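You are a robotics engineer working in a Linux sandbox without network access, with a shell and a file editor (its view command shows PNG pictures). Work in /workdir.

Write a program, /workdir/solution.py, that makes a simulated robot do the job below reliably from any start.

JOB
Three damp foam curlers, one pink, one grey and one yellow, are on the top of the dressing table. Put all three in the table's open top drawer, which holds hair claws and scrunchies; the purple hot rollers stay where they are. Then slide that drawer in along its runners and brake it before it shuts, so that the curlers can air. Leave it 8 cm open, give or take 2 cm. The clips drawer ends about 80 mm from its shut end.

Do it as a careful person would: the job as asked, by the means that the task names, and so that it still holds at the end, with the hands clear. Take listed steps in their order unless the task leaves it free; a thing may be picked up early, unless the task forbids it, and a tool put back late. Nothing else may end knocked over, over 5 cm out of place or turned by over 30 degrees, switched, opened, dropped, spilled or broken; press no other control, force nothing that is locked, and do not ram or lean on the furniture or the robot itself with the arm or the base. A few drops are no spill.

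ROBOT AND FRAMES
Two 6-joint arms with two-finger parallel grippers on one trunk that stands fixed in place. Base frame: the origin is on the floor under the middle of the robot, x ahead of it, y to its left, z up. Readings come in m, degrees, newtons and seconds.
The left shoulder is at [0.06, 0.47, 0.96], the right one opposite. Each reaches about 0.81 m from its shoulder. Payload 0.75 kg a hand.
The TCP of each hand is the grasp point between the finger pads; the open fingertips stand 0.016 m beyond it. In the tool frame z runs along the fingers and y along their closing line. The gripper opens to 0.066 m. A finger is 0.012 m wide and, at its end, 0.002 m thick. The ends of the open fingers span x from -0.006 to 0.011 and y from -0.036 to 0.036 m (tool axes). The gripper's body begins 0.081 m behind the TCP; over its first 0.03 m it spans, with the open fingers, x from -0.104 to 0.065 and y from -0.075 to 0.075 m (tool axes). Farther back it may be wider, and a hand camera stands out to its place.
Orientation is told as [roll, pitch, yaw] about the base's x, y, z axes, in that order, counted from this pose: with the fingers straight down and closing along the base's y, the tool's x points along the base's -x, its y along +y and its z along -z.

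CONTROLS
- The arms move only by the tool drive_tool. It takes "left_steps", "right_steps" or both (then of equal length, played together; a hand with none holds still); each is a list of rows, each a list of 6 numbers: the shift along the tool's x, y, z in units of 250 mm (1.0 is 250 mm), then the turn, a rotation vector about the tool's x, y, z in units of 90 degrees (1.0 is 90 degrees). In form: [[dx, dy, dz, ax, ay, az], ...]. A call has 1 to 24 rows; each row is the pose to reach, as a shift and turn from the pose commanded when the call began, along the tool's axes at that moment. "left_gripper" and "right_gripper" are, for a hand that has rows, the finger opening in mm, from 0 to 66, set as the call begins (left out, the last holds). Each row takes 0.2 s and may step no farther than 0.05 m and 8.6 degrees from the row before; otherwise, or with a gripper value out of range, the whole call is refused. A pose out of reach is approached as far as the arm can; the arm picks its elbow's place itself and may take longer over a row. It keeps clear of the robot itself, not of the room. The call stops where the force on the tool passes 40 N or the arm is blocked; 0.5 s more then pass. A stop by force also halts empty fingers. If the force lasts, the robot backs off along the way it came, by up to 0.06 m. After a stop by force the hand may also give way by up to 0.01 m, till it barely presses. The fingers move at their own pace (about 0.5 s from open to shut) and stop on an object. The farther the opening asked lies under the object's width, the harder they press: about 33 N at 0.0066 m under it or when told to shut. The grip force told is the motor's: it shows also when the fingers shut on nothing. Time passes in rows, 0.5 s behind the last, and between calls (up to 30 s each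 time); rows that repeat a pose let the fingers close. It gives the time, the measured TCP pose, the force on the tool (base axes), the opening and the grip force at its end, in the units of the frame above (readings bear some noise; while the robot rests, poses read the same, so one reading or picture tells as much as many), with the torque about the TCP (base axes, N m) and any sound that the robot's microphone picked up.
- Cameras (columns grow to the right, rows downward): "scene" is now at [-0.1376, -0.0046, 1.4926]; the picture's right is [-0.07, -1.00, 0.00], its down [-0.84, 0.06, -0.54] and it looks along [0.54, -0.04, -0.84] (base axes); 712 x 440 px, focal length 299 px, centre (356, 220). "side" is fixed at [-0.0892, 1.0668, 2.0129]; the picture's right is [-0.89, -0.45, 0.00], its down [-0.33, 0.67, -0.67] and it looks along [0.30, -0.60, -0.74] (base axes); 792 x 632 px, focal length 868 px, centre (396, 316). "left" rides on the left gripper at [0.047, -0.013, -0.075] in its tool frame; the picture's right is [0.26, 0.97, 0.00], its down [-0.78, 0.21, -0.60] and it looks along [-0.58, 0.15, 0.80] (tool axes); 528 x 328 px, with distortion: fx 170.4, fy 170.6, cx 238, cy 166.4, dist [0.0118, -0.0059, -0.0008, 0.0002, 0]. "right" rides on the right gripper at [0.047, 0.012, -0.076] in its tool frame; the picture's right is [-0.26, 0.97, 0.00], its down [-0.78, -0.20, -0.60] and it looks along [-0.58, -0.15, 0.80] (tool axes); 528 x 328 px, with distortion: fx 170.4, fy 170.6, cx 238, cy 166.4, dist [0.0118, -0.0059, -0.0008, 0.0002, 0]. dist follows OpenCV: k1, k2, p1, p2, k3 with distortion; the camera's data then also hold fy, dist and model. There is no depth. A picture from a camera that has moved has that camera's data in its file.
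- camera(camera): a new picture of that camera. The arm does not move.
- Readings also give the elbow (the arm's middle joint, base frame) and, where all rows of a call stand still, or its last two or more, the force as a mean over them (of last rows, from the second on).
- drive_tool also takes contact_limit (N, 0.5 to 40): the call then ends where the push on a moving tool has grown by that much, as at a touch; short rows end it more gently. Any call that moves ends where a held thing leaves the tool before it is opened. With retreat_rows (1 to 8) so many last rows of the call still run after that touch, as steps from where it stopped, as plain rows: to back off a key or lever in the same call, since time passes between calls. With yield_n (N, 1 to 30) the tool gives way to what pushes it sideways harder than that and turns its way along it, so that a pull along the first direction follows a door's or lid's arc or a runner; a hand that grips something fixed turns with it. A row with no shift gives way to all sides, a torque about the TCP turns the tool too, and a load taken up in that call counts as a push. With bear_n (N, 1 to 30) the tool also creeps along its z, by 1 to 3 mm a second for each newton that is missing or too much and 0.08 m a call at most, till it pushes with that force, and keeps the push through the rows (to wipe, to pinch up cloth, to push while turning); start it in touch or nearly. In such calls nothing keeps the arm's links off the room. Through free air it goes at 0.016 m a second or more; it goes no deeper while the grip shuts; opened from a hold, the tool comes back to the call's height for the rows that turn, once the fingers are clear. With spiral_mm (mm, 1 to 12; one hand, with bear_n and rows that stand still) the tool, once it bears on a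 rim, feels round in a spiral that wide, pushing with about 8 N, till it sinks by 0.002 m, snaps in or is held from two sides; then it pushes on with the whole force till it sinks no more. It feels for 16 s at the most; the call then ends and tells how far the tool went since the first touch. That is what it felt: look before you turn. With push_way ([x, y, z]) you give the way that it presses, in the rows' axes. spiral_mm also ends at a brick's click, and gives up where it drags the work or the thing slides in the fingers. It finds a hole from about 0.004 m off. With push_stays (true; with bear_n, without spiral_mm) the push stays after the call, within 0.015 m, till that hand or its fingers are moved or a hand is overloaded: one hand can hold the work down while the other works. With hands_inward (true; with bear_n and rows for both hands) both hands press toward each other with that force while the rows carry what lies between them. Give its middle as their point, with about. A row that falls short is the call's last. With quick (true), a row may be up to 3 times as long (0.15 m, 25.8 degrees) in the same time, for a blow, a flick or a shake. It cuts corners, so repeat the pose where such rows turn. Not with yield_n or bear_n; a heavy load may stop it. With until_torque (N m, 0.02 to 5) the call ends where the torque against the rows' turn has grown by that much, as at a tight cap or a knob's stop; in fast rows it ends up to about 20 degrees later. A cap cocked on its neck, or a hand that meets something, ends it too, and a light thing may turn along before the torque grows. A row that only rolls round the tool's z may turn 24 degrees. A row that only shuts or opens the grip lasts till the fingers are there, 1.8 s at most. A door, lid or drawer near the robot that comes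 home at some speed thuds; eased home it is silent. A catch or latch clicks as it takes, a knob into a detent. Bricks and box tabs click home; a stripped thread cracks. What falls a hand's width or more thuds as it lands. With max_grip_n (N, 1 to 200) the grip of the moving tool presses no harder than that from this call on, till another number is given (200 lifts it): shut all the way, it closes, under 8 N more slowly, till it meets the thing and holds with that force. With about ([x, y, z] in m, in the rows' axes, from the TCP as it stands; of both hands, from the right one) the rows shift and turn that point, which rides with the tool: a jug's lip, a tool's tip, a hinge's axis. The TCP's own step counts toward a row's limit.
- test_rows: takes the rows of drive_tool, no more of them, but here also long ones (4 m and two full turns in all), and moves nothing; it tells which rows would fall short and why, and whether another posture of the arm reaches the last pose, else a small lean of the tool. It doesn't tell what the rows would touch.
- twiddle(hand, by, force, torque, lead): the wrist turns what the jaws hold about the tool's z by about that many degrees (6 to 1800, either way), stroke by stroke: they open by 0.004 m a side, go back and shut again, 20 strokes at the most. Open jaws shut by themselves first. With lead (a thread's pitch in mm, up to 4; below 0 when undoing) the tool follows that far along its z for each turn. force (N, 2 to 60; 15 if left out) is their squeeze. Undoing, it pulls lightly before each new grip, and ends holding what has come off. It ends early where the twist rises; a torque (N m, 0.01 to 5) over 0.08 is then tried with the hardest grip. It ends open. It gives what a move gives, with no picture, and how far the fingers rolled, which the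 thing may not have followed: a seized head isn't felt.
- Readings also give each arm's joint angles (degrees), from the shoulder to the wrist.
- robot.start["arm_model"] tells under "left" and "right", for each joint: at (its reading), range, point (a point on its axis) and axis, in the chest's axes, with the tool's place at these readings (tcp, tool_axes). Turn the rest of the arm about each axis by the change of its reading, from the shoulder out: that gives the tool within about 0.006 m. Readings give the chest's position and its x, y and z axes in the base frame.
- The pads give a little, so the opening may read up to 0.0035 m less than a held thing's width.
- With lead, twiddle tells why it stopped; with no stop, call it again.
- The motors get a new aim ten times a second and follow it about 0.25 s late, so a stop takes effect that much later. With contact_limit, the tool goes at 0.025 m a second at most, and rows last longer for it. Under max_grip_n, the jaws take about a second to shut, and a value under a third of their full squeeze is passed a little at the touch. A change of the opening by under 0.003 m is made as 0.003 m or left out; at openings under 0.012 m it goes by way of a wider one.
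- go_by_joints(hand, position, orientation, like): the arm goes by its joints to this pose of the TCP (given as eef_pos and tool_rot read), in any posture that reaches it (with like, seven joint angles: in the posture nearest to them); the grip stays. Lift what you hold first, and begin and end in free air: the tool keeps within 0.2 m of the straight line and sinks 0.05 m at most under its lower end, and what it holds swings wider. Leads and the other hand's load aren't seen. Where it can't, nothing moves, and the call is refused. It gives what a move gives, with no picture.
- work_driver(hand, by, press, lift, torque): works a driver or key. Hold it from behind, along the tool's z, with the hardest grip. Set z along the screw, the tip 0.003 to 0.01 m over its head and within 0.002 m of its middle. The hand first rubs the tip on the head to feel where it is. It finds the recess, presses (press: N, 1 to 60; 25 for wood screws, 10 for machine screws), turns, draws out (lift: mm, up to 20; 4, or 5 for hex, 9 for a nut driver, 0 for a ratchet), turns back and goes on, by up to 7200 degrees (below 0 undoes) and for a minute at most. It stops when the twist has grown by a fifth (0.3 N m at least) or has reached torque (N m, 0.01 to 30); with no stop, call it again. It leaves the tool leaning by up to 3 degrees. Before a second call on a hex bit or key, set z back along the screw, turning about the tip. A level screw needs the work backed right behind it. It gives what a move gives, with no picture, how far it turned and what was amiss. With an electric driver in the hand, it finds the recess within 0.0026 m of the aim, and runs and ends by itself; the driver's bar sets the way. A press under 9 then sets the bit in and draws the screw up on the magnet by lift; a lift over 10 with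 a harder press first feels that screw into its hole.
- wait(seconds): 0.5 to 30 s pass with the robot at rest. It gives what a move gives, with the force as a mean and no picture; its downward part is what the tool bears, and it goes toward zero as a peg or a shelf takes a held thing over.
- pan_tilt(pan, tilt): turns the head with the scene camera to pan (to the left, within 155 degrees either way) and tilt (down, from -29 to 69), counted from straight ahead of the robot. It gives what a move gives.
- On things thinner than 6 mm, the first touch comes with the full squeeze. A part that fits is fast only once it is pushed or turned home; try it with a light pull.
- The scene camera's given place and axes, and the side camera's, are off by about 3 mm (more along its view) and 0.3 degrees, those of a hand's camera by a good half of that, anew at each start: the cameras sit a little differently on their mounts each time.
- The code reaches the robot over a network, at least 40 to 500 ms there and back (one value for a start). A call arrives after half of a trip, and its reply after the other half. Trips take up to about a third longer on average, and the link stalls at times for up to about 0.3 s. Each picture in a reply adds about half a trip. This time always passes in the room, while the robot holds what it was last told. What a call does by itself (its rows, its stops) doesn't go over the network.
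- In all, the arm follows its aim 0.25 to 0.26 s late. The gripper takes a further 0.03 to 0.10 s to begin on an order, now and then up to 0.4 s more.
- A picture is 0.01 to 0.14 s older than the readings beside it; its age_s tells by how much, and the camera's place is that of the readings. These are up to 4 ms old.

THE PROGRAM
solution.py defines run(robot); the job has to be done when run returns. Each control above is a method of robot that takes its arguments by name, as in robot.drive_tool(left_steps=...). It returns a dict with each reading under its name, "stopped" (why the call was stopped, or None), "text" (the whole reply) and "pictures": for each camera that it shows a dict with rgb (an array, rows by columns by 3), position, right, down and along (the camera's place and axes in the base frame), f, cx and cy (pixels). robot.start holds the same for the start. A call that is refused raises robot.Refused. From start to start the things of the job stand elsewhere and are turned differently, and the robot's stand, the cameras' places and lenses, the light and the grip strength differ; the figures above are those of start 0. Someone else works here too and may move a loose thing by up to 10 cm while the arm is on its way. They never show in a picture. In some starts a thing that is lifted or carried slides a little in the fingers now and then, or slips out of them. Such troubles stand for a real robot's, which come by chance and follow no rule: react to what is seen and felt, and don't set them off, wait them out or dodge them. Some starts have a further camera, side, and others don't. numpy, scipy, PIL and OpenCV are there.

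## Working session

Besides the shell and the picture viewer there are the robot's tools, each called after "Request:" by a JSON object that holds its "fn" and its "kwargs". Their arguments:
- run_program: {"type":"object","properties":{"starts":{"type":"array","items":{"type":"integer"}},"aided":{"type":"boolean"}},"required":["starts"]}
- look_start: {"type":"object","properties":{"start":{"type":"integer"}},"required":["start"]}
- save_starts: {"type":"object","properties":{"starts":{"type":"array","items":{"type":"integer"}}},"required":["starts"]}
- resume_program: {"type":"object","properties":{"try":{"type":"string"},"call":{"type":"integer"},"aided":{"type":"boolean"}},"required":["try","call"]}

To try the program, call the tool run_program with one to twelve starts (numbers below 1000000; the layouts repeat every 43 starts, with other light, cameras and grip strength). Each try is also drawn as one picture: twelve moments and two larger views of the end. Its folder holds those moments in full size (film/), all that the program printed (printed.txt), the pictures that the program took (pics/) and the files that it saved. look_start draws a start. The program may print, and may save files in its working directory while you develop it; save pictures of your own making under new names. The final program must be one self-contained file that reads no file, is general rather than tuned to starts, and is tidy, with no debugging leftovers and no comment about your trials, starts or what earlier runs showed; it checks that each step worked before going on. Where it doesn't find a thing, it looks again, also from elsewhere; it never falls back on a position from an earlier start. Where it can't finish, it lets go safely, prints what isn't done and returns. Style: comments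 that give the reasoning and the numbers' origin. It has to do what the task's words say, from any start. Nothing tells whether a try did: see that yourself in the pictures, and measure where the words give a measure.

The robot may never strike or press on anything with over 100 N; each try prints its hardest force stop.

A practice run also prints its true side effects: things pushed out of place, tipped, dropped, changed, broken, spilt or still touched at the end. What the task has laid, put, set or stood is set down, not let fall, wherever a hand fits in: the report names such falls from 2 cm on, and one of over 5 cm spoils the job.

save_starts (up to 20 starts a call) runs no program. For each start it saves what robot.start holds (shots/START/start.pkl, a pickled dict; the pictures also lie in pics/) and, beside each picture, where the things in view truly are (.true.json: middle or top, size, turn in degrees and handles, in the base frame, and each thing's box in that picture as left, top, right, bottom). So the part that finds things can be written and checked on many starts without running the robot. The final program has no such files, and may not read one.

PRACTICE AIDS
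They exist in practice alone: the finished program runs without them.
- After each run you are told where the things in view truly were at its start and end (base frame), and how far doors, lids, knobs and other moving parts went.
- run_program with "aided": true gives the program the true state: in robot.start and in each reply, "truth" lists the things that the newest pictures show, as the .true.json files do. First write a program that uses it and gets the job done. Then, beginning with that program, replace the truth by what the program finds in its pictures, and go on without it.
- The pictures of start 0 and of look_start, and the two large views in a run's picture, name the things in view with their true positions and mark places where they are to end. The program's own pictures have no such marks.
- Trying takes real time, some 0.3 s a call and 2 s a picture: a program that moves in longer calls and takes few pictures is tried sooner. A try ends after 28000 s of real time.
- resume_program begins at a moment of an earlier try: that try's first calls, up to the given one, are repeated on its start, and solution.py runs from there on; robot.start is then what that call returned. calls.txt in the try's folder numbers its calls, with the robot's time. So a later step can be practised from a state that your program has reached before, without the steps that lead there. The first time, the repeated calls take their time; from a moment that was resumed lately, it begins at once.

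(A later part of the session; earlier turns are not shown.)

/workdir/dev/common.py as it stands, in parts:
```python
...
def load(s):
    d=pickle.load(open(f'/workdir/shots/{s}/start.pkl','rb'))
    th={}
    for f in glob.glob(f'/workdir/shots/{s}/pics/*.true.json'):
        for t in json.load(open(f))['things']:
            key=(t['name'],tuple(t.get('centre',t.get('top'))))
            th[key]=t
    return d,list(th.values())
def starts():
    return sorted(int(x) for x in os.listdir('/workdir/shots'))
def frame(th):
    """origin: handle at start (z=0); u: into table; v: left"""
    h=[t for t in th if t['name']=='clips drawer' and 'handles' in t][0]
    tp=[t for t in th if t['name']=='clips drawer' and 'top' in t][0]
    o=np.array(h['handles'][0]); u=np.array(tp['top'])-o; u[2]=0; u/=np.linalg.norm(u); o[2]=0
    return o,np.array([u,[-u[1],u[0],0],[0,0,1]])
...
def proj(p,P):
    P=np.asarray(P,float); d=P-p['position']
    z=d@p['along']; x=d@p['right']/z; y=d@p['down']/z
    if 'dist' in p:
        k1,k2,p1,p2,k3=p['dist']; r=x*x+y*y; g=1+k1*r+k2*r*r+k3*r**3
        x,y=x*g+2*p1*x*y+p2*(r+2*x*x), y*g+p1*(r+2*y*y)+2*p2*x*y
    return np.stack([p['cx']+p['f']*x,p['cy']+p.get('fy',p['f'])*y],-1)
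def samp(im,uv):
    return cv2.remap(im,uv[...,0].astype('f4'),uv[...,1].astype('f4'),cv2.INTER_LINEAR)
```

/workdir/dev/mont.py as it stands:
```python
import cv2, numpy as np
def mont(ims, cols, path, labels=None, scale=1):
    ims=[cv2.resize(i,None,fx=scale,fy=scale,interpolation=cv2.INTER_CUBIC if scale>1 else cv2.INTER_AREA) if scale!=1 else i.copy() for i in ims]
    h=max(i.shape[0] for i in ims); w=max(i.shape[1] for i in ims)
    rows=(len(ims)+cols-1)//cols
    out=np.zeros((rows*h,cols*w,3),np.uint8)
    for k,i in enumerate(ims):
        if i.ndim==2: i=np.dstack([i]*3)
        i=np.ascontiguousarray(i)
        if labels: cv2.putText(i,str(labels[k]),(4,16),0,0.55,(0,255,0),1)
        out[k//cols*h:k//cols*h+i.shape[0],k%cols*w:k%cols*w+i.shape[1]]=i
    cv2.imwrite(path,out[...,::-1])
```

View /workdir/runs/004_start0/film.png

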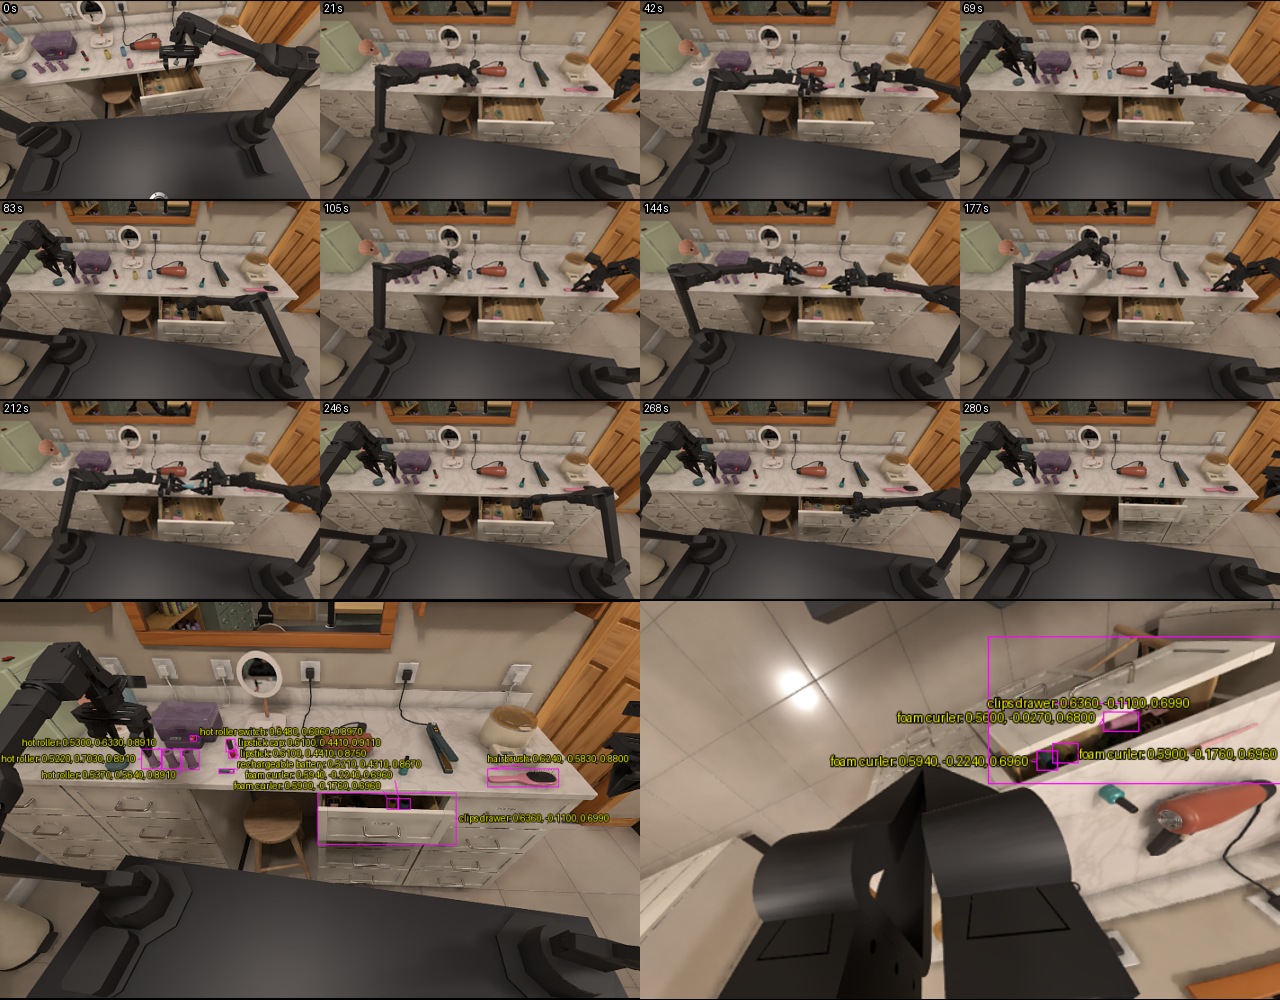

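```bash
cd /workdir/dev; ls ../runs/004_start0/pics | head -12 | tr '\n' ' '; python3 -c "
from common import *
from mont import *
L=pickle.load(open('../runs/004_start0/log.pkl','rb'))
print([(i,d['tag'],list(d['pictures'])[0]) for i,d in enumerate(L)][:44])
def m(ix,f):
    mont([list(L[i]['pictures'].values())[0]['rgb'] for i in ix],4,f,[str(i)+L[i]['tag']+list(L[i]['pictures'])[0] for i in ix])
m([1,2,3,4,5,7,8,9,10,12,13,23,25,26,29,30,33,34,35,36,38,39,42,51],'v/a.png')
"
```

```text
000_left.json 000_left.png 000_right.json 000_right.png 000_scene.json 000_scene.png 000_side.json 000_side.png 005_scene.json 005_scene.png 007_left.json 007_left.png [(0, 'survey', 'scene'), (1, 'pre100', 'left'), (2, 'pre50', 'left'), (3, 'in', 'left'), (4, 'grip', 'left'), (5, 'offer', 'left'), (6, 'offer', 'scene'), (7, 'pre100', 'right'), (8, 'pre45', 'right'), (9, 'in', 'right'), (10, 'rin', 'left'), (11, 'rin', 'side'), (12, 'grip', 'right'), (13, 'held', 'right'), (14, 'over', 'right'), (15, 'down', 'right'), (16, 'down', 'scene'), (17, 'down2', 'right'), (18, 'touch', 'right'), (19, 'touch', 'side'), (20, 'touch', 'scene'), (21, 'open', 'right'), (22, 'pre100', 'left'), (23, 'pre50', 'left'), (24, 'in', 'left'), (25, 'grip', 'left'), (26, 'offer', 'left'), (27, 'offer', 'scene'), (28, 'pre100', 'right'), (29, 'pre45', 'right'), (30, 'in', 'right'), (31, 'rin', 'left'), (32, 'rin', 'side'), (33, 'grip', 'right'), (34, 'held', 'right'), (35, 'over', 'right'), (36, 'down', 'right'), (37, 'down', 'scene'), (38, 'down2', 'right'), (39, 'touch', 'right'), (40, 'touch', 'side'), (41, 'touch', 'scene'), (42, 'open', 'right'), (43, 'pre100', 'left')]
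```

View /workdir/dev/v/a.png

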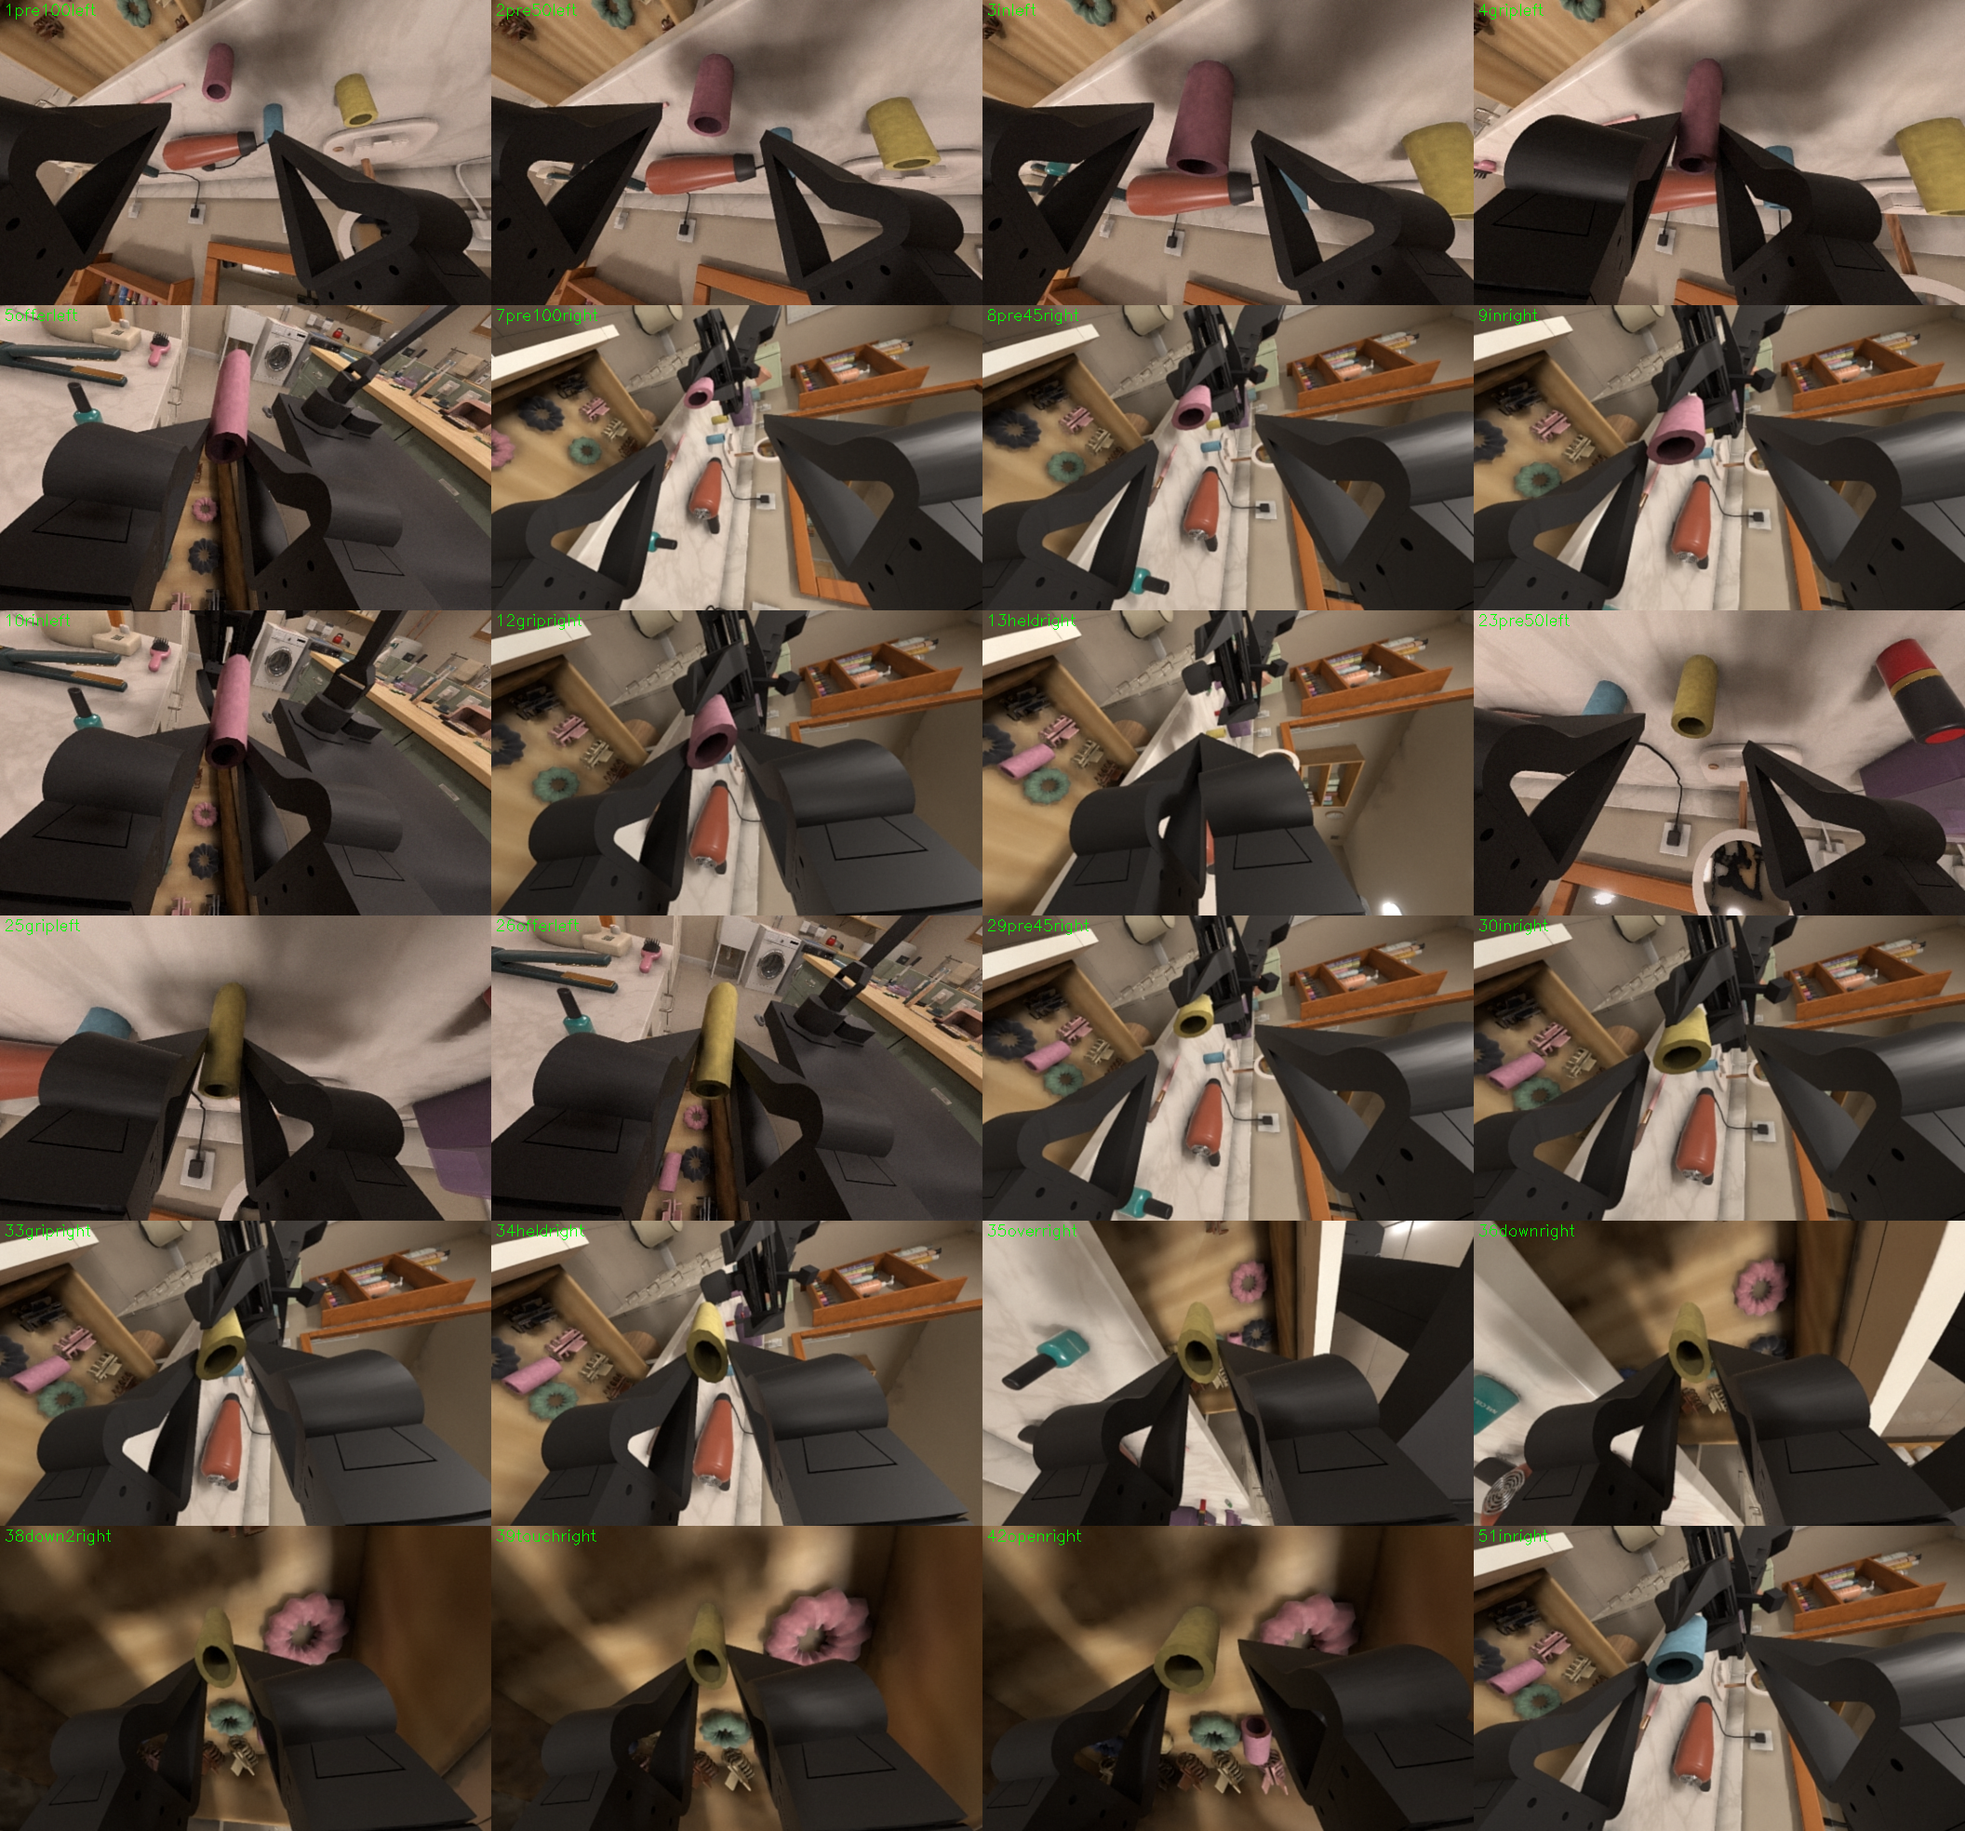

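```bash
cd /workdir/dev; cat > hs.py <<'E'
from common import *
from mont import *
L=pickle.load(open('../runs/004_start0/log.pkl','rb'))
d0,th=load(0); o,T=frame(th)
def white(p):
    P=np.array([[(u,v,.86) for u in np.arange(.25,.6,.01) for v in np.arange(-.4,.6,.01)]])@T+o
    uv=proj(p,P); w=samp(p['rgb'].astype('f4'),uv)[0]; w=w[(w.sum(1)>150)&((P[0]-p['position'])@p['along']>0)]
    w=w[w.sum(1)>np.percentile(w.sum(1),50)]; return np.median(w,0)
for i in (1,2,3,5,22,23,43,7,8,9,29,35,36):
    p=list(L[i]['pictures'].values())[0]; w=white(p); print(i,w.round(),(w/w[1]).round(3))
ims=[]
for i in (3,5,9,25,30,34,35,51):
    c,p=list(L[i]['pictures'].items())[0]; w=white(L[1 if c=='left' else 7]['pictures'][c])
    im=cv2.GaussianBlur(p['rgb'].astype('f4'),(0,0),1)/w
    hsv=cv2.cvtColor(im.astype('f4'),cv2.COLOR_RGB2HSV)
    h0={3:335,5:335,9:335,51:201}.get(i,51)
    dh=(hsv[...,0]-h0+180)%360-180
    a=cv2.applyColorMap(np.clip(128+dh*128/25,0,255).astype('u1'),cv2.COLORMAP_JET)[...,::-1]
    a=a*((hsv[...,1]>.12)&(hsv[...,2]>.08))[...,None]
    b=cv2.applyColorMap(np.clip(hsv[...,1]*255/.8,0,255).astype('u1'),cv2.COLORMAP_JET)[...,::-1]
    ims.append(np.vstack([x[30:220,170:310] for x in (p['rgb'],a.astype('u1'),b)]))
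mont(ims,8,'v/a.png',scale=1.6)
E
python3 hs.py
```

```text
1 [184. 162. 149.] [1.139 1.    0.92 ]
2 [179. 157. 143.] [1.141 1.    0.912]
3 [160. 137. 125.] [1.167 1.    0.907]
5 [205. 181. 166.] [1.132 1.    0.914]
22 [197. 174. 160.] [1.133 1.    0.919]
23 [188. 167. 153.] [1.131 1.    0.921]
43 [203. 179. 164.] [1.132 1.    0.919]
7 [218. 200. 184.] [1.089 1.    0.919]
8 [206. 188. 173.] [1.095 1.    0.922]
9 [210. 187. 175.] [1.124 1.    0.933]
29 [210. 193. 177.] [1.087 1.    0.917]
35 [213. 196. 181.] [1.084 1.    0.919]
36 [216. 200. 184.] [1.085 1.    0.925]
```

View /workdir/dev/v/a.png

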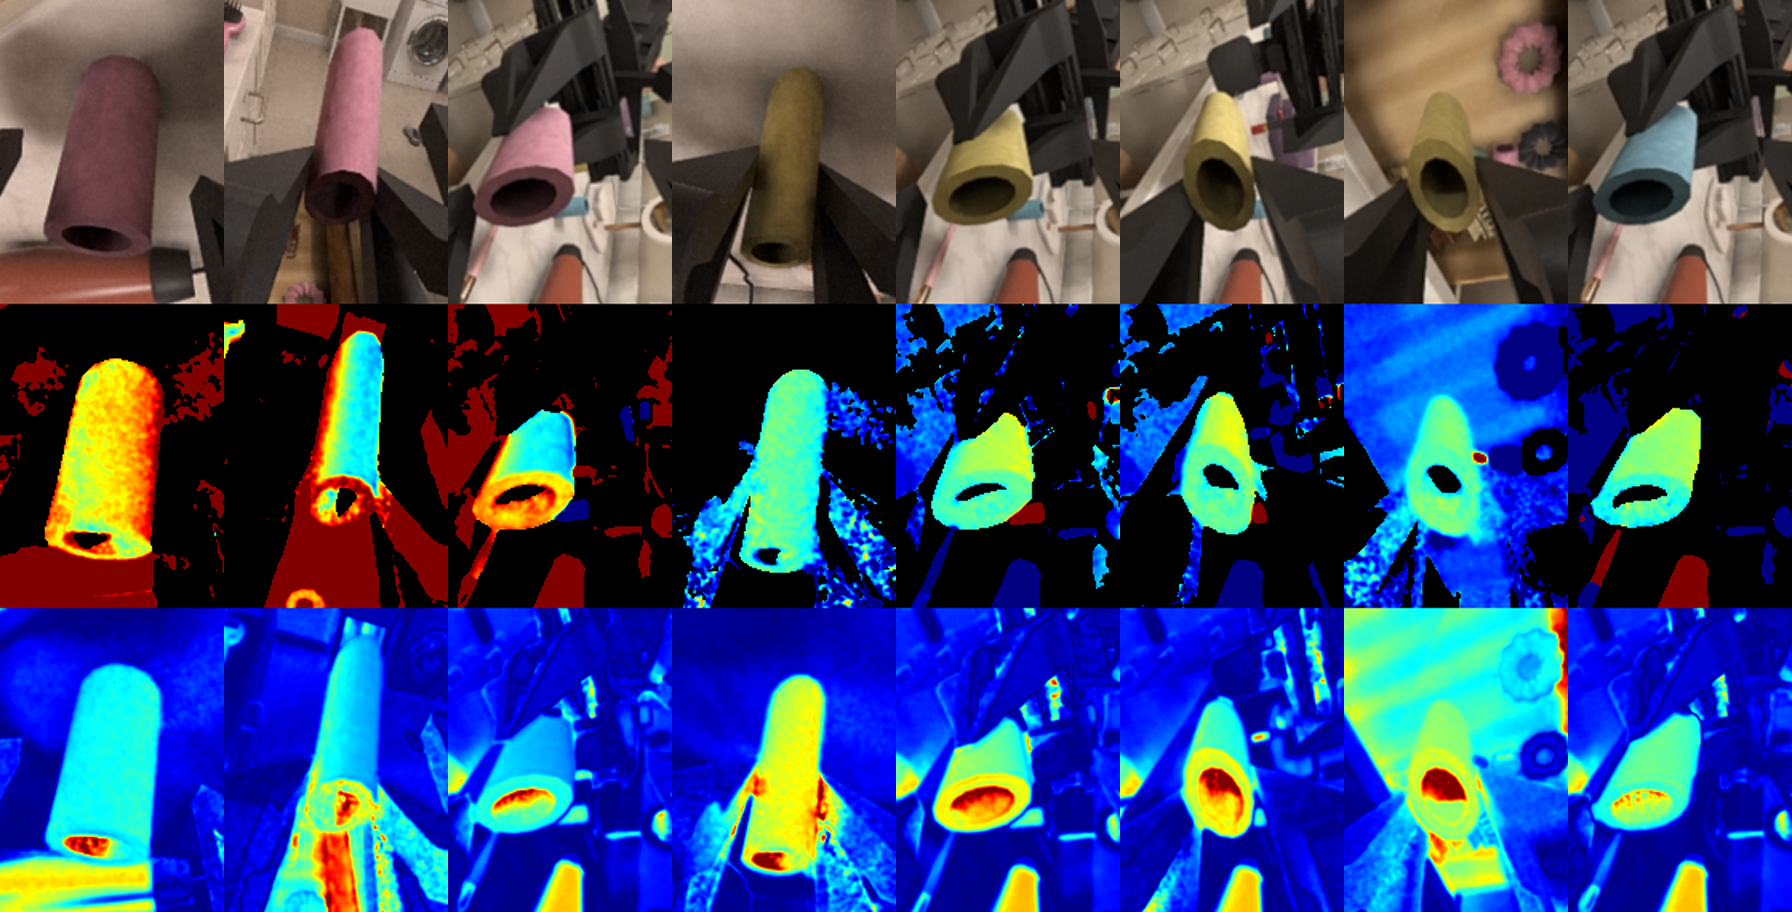

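```bash
cd /workdir/dev; cat > p1.py <<'E'
import cv2
import numpy as np
from scipy.optimize import least_squares
from scipy.spatial.transform import Rotation

# ---- The furniture and the curlers (m), triangulated from calibrated views.
TOP_Z = 0.860            # the table's top
LIP_Z = 0.832            # lower edge of that top
FRONT_Z = 0.823          # upper edge of the drawer's front
FRONT_THICKNESS = 0.019
WALL_Z = 0.785           # upper edge of the drawer's wooden box
WALL_HALF = 0.209        # half of that box's outer width
FLOOR_Z = 0.665          # the drawer's floor
SETBACK = 0.033          # shut, the front's inner face lies this far under the top
RADIUS, LENGTH = 0.0165, 0.062

# Hue ranges (degrees) once the marble is balanced to white. They end short of
# the hot rollers (302), the hair dryer (10) and the drawer's wood (36). Beside
# the warm marble the grey curler looks bluish.
HUES = {"pink": (319, 359), "grey": (186, 216), "yellow": (44, 66)}

UP = np.array([0.0, 0.0, 1.0])


def unit(vector):
    return vector / np.linalg.norm(vector)


def turn(axis, degrees):
    return Rotation.from_rotvec(np.radians(degrees) * np.asarray(axis, float)).as_matrix()


def heading_of(vector):
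    return np.degrees(np.arctan2(vector[1], vector[0]))


def grid(*axes):
    return np.stack(np.meshgrid(*axes, indexing="ij"), -1)


class View:
    """A picture with its camera's geometry."""

    def __init__(self, picture, white=None):
        self.rgb = cv2.GaussianBlur(np.float32(picture["rgb"]), (0, 0), 0.8)
        self.origin = np.array(picture["position"], float)
        self.axes = np.array([picture[k] for k in ("right", "down", "along")], float)
        self.focal = np.array([picture["f"], picture.get("fy", picture["f"])])
        # The given centre counts from the first pixel's corner, arrays from its middle.
        self.middle = np.array([picture["cx"], picture["cy"]]) - 0.5
        self.dist = picture.get("dist", np.zeros(5))
        self.balance(self.guess_white() if white is None else white)

    def guess_white(self):
        """The room is warm in colour: its bluer bright pixels are the white ones."""
        pixels = self.rgb[::3, ::3].reshape(-1, 3)
        pixels = pixels[pixels.max(1) < 253]
        return np.median(pixels[pixels[:, 2] >= np.percentile(pixels[:, 2], 88)], 0)

    def balance(self, white):
        self.colour = np.float32(self.rgb / white)
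        self.hue, self.saturation, self.value = cv2.split(
            cv2.cvtColor(self.colour, cv2.COLOR_RGB2HSV))

    def depth(self, points):
        return (points - self.origin) @ self.axes[2]

    def project(self, points):
        local = (points - self.origin) @ self.axes.T
        x, y = np.moveaxis(local[..., :2] / np.maximum(local[..., 2:], 1e-3), -1, 0)
        k1, k2, p1, p2, k3 = self.dist
        r2 = np.minimum(x * x + y * y, 4.0)  # the lens model holds only inside the picture
        gain = 1 + k1 * r2 + k2 * r2 ** 2 + k3 * r2 ** 3 + 2 * (p1 * y + p2 * x) * (r2 < 4)
        return self.middle + self.focal * np.stack([x * gain + p2 * r2, y * gain + p1 * r2], -1)

    def on_level(self, pixel, z):
        """Where a pixel's ray meets a level (without the lens's slight distortion)."""
        ray = np.append((pixel - self.middle) / self.focal, 1) @ self.axes
        return self.origin + ray * (z - self.origin[2]) / min(ray[2], -1e-3)

    def sample(self, image, points, outside=0.0):
        """The values of a one-channel image where the given points show in it."""
        pixels = self.project(points)
        return map_coordinates(np.float32(image), [pixels[..., 1], pixels[..., 0]],
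                               order=1, cval=outside)

    def foam(self, colour):
        """Pixels of one curler's colour; grey things have under 0.1 of saturation."""
        low, high = HUES[colour]
        return ((self.hue > low) & (self.hue < high) & (self.saturation > 0.16)
                & (self.saturation * self.value > 0.05))

    def wood(self):
        """0 to 1: how much a pixel is like the drawer's wood (saturation 0.35 to 0.5)."""
        return np.clip((self.saturation - 0.1) / 0.2, 0, 1) * (abs(self.hue - 36) < 16)
from scipy.ndimage import map_coordinates


class Table:
    """The table's frame: u runs from the top's front edge to the wall, v from the
    drawer's middle to the left, and z is the base's."""

    def __init__(self, x, y, heading, opening):
        self.origin = np.array([x, y, 0.0])
        self.heading = heading
        self.axes = turn(UP, heading).T
        self.inward, self.leftward = self.axes[:2]
        self.opening = opening

    @property
    def gap(self):
        """The clear width between the drawer's front and the top's edge."""
        return self.opening - SETBACK

    def to_base(self, uvz):
        return np.asarray(uvz) @ self.axes + self.origin

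    def from_base(self, points):
        return (points - self.origin) @ self.axes.T


def edge_offsets(view, image, points, across, reach):
    """For each point, the offset along `across` at which the image rises most
    steeply, and by how much it rises over 8 mm there."""
    steps = np.arange(-reach, reach, 0.0005)
    profiles = view.sample(image, points[:, None] + steps[:, None] * across, np.nan)
    rise = np.nan_to_num(gaussian_filter1d(profiles, 4, axis=1, order=1)) * 16
    return steps[rise.argmax(1)], rise.max(1)
from scipy.ndimage import gaussian_filter1d


def rough_table(view):
    """Search a plan view for the open drawer: a wooden strip as wide as the drawer
    between two white ones, the drawer's front and the table's top."""
    cell = 0.006
    steps = np.arange(-0.66, 0.66, cell)
    plan = grid(steps, steps, [(LIP_Z + FRONT_Z) / 2])[:, :, 0]
    wood_image = view.wood()
    pale_image = np.clip(view.colour[..., 2] / 0.8, 0, 1) * (view.saturation < 0.18)
    span = int(2 * WALL_HALF / cell) - 4
    best_score, best = 0.35, None  # a drawer in full view scores about 0.8
    for heading in range(-60, 61, 3):
        frame = Table(0.5, 0.0, heading, 0)
        wood, pale = (view.sample(im, frame.to_base(plan)) for im in (wood_image, pale_image))
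        wood = cv2.blur(wood, (span, 1))
        strip = cv2.blur(wood, (1, 3))
        pale = cv2.blur(pale, (span, 3))
        near = np.roll(pale, 2, 0) * np.roll(strip, -2, 0)
        far = np.roll(pale, -2, 0) * np.roll(strip, 2, 0)
        total = np.cumsum(wood, 0)
        for gap in range(12, 58):  # 0.07 m up to the runners' end
            score = np.sqrt(abs(near[:-gap] * far[gap:])) * (total[gap:] - total[:-gap]) / gap
            if score.max() > best_score:
                i, j = np.unravel_index(score.argmax(), score.shape)
                x, y, _ = frame.to_base([steps[i + gap], steps[j], 0])
                best_score, best = score.max(), Table(x, y, heading, gap * cell + SETBACK)
    if best: best.score = best_score
    return best


def find_table(view):
    """The table's frame and the drawer's opening from the edges round the drawer's
    mouth, or None."""
    table = rough_table(view)
    if table is None:
        return None
    sc = table.score
    blue, wood = view.colour[..., 2], view.wood()
    along = np.linspace(-0.18, 0.18, 37)
    for reach in (0.024, 0.012):
        # The side wall that is farther from the camera shows its rim, not its outside.
        side = -np.sign(table.from_base(view.origin)[1])
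        edges = [  # points, the way across the edge, the image, how it follows the opening
            (grid([0], along, [LIP_Z]), (1, 0, 0), blue, 0),
            (grid([-table.gap], along, [FRONT_Z]), (-1, 0, 0), blue, 1),
            (grid(np.linspace(0.05 - table.gap, 0.02, 15), [side * WALL_HALF], [WALL_Z]),
             (0, -side, 0), wood, 0)]
        rows, offsets = [], []
        for points, (du, dv, _), image, follows in edges:
            points = points.reshape(-1, 3)
            offset, rise = edge_offsets(view, image, table.to_base(points),
                                        du * table.inward + dv * table.leftward, reach)
            clear = rise > 0.12
            if clear.mean() < 0.5:
                return None
            rows += [(du, dv, dv * u - du * v, follows) for u, v, _ in points[clear]]
            offsets += list(offset[clear])
        fit = least_squares(lambda x: np.array(rows) @ x - offsets, np.zeros(4),
                            loss="soft_l1", f_scale=0.001)
        x, y, _ = table.to_base([*fit.x[:2], 0])
        table = Table(x, y, table.heading + np.degrees(fit.x[2]), table.opening + fit.x[3])
    table.score = sc, np.mean(abs(fit.fun) < 0.003)
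    return table if np.mean(abs(fit.fun) < 0.003) > 0.7 else None
E
cat > t1.py <<'E'
from common import *
from p1 import *
import time
np.set_printoptions(precision=1,suppress=True,linewidth=200)
E=[]
for s in starts():
    d,th=load(s); o,T=frame(th); t0=time.time(); v=View(d['pictures']['scene']); t=find_table(v)
    if t is None: print(s,'none'); continue
    e=np.r_[(T@(t.origin-o)-[.23,0,0])[:2]*1000,t.heading-heading_of(T[0]),(t.opening-.21)*1000]; E.append(e)
    print(s,e,np.round(t.score,2)*100,'%.1f'%(time.time()-t0),end=' | ' if s%2==0 else '\n')
print(np.mean(E,0),np.std(E,0))
E
python3 t1.py
```

```text
0 [10.3 11.6  0.   5.5] [65. 91.] 0.4 | 1 none
2 [5.3 6.8 0.2 4.5] [57. 92.] 0.4 | 3 [-1.6 12.3 -0.2  2.6] [82. 97.] 0.4
4 [ 9.5  7.  -0.2  6.8] [81. 98.] 0.4 | 5 [9.2 4.7 0.4 5. ] [56. 91.] 0.4
6 none
7 none
8 [ 7.3  5.9 -0.1  6.6] [60. 93.] 0.4 | 9 [0.5 4.3 0.1 3.7] [65. 94.] 0.4
10 none
11 [ 8.  10.8  0.1  6.5] [50. 95.] 0.4
12 none
13 none
14 none
15 [-1.4  6.4  0.1  3.6] [59. 88.] 0.4
16 none
17 [3.9 7.3 0.1 4.8] [61. 96.] 0.4
18 [ 1.5  6.8 -0.2  4.9] [58. 88.] 0.4 | 19 [20.2  0.7  0.3  8. ] [69. 95.] 0.4
20 [ 6.6  5.8 -0.4  3.7] [68. 94.] 0.4 | 21 [-1.4 18.   0.2  3. ] [77. 95.] 0.4
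22 [10.3  5.3 -0.4  5.7] [69. 97.] 0.3 | 23 [12.2  0.5  0.2  4.8] [69. 91.] 0.4
24 none
25 [9.6 7.9 0.  6.8] [69. 93.] 0.4
26 [-1.1  6.3 -0.   4.5] [69. 98.] 0.4 | 27 [5.6 5.4 0.2 4. ] [60. 94.] 0.4
28 [ 0.4 17.8  0.3  5.9] [62. 90.] 0.4 | 29 [ 0.4  7.3 -0.1  4.4] [66. 94.] 0.3
30 [ 3.4 -1.5 -0.1  5.4] [76. 97.] 0.3 | 31 [ 1.2  4.7 -0.2  5.3] [81. 93.] 0.3
32 none
33 none
34 none
35 [ 2.5  4.1 -0.1  4.7] [70. 97.] 0.4
36 [ 7.2  7.7 -0.3  6.9] [73. 93.] 0.4 | 37 [ 7.4 11.8  0.2  5.7] [84. 94.] 0.4
38 [ 7.1  1.3 -0.3  5.3] [77. 96.] 0.4 | 39 none
[ 5.3  6.9 -0.   5.1] [5.  4.5 0.2 1.3]
```

```bash
cd /workdir/dev; cat > t2.py <<'E'
from common import *
from p1 import *
from mont import *
np.set_printoptions(precision=1,suppress=True,linewidth=200)
ims=[];lab=[]
for s in (1,10,12,33,39,13):
    d,th=load(s); o,T=frame(th); v=View(d['pictures']['scene']); t=rough_table(v)
    print(s,v.guess_white(),None if t is None else (np.r_[(T@(t.origin-o)-[.23,0,0])[:2]*1000,t.heading-heading_of(T[0]),(t.opening-.21)*1000],t.score))
    P=grid(np.arange(.32,0,-.002),np.arange(.3,-.3,-.002),[WALL_Z])[:,:,0]@T+o
    a=np.dstack([v.sample(v.colour[...,k],P) for k in range(3)]); w=v.sample(v.wood(),P)
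    ims.append(np.vstack([np.clip(a*220,0,255),np.dstack([w*255]*3)]).astype('u1')); lab.append(s)
mont(ims,6,'v/a.png',lab)
# mean offsets of edges against the truth
for cam in ('scene','side'):
  R=[]
  for s in starts():
    d,th=load(s); o,T=frame(th); v=View(d['pictures'][cam]); t=Table(*(o+.23*T[0])[:2],heading_of(T[0]),.21); al=np.linspace(-.18,.18,37); r=[]
    for P,ac,im in ((grid([0],al,[LIP_Z]),t.inward,v.colour[...,2]),(grid([-t.gap],al,[FRONT_Z]),-t.inward,v.colour[...,2]),(grid(np.linspace(-.12,0,15),[-WALL_HALF],[WALL_Z]),t.leftward,v.wood()),(grid(np.linspace(-.12,0,15),[WALL_HALF],[WALL_Z]),-t.leftward,v.wood())):
        of,ri=edge_offsets(v,im,t.to_base(P.reshape(-1,3)),ac,.025); r.append(np.median(of)*1000)
    c=t.from_base(v.origin); R.append(r+list(c*100))
  R=np.array(R); print(cam,np.median(R,0),R.std(0))
  if cam=='side':
    for k,(j,b) in enumerate(((4,0),(4,-17.7),(5,-21),(5,21))):
        sl=(R[:,j]-b)/(R[:,6]-82); f=least_squares(lambda x:x[0]+x[1]*sl-R[:,k],[0,0],loss='soft_l1',f_scale=3); print(k,f.x)
E
python3 t2.py
```

```text
1 [199.7 183.1 157.3] (array([  7.7, -16.1,  -0.9,   9. ]), np.float32(0.7161181))
10 [203.4 191.9 178. ] (array([ 230.3, -841.5,  -92. ,  -81. ]), np.float32(0.878489))
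12 [172.8 163.4 153.6] (array([ 228.8, -821.1,  -92.5, -105. ]), np.float32(0.9002567))
33 [190.6 179.1 170.9] (array([ 250. , -844.8,  -90. ,  -99. ]), np.float32(0.978242))
39 [211.9 185.6 160.3] (array([ 241. , -835.1,  -89.5,  -87. ]), np.float32(0.96059626))
13 [198.4 181.9 157.2] (array([ 7.3, 48.4, -0.4,  9. ]), np.float32(0.6148444))
scene [  4.8   0.3   6.8  -0.5 -64.4  14.2 150.4] [4.7 3.9 5.2 7.9 2.4 7.7 0.6]
side [  3.    2.   15.3   1.  -38.4  84.6 167.6] [ 3.3  3.  22.  14.8 23.2 83.  16.7]
0 [ 2.4 -1.3]
1 [2. 1.]
2 [-9.8 22.3]
3 [ 3.3 -6.8]
```

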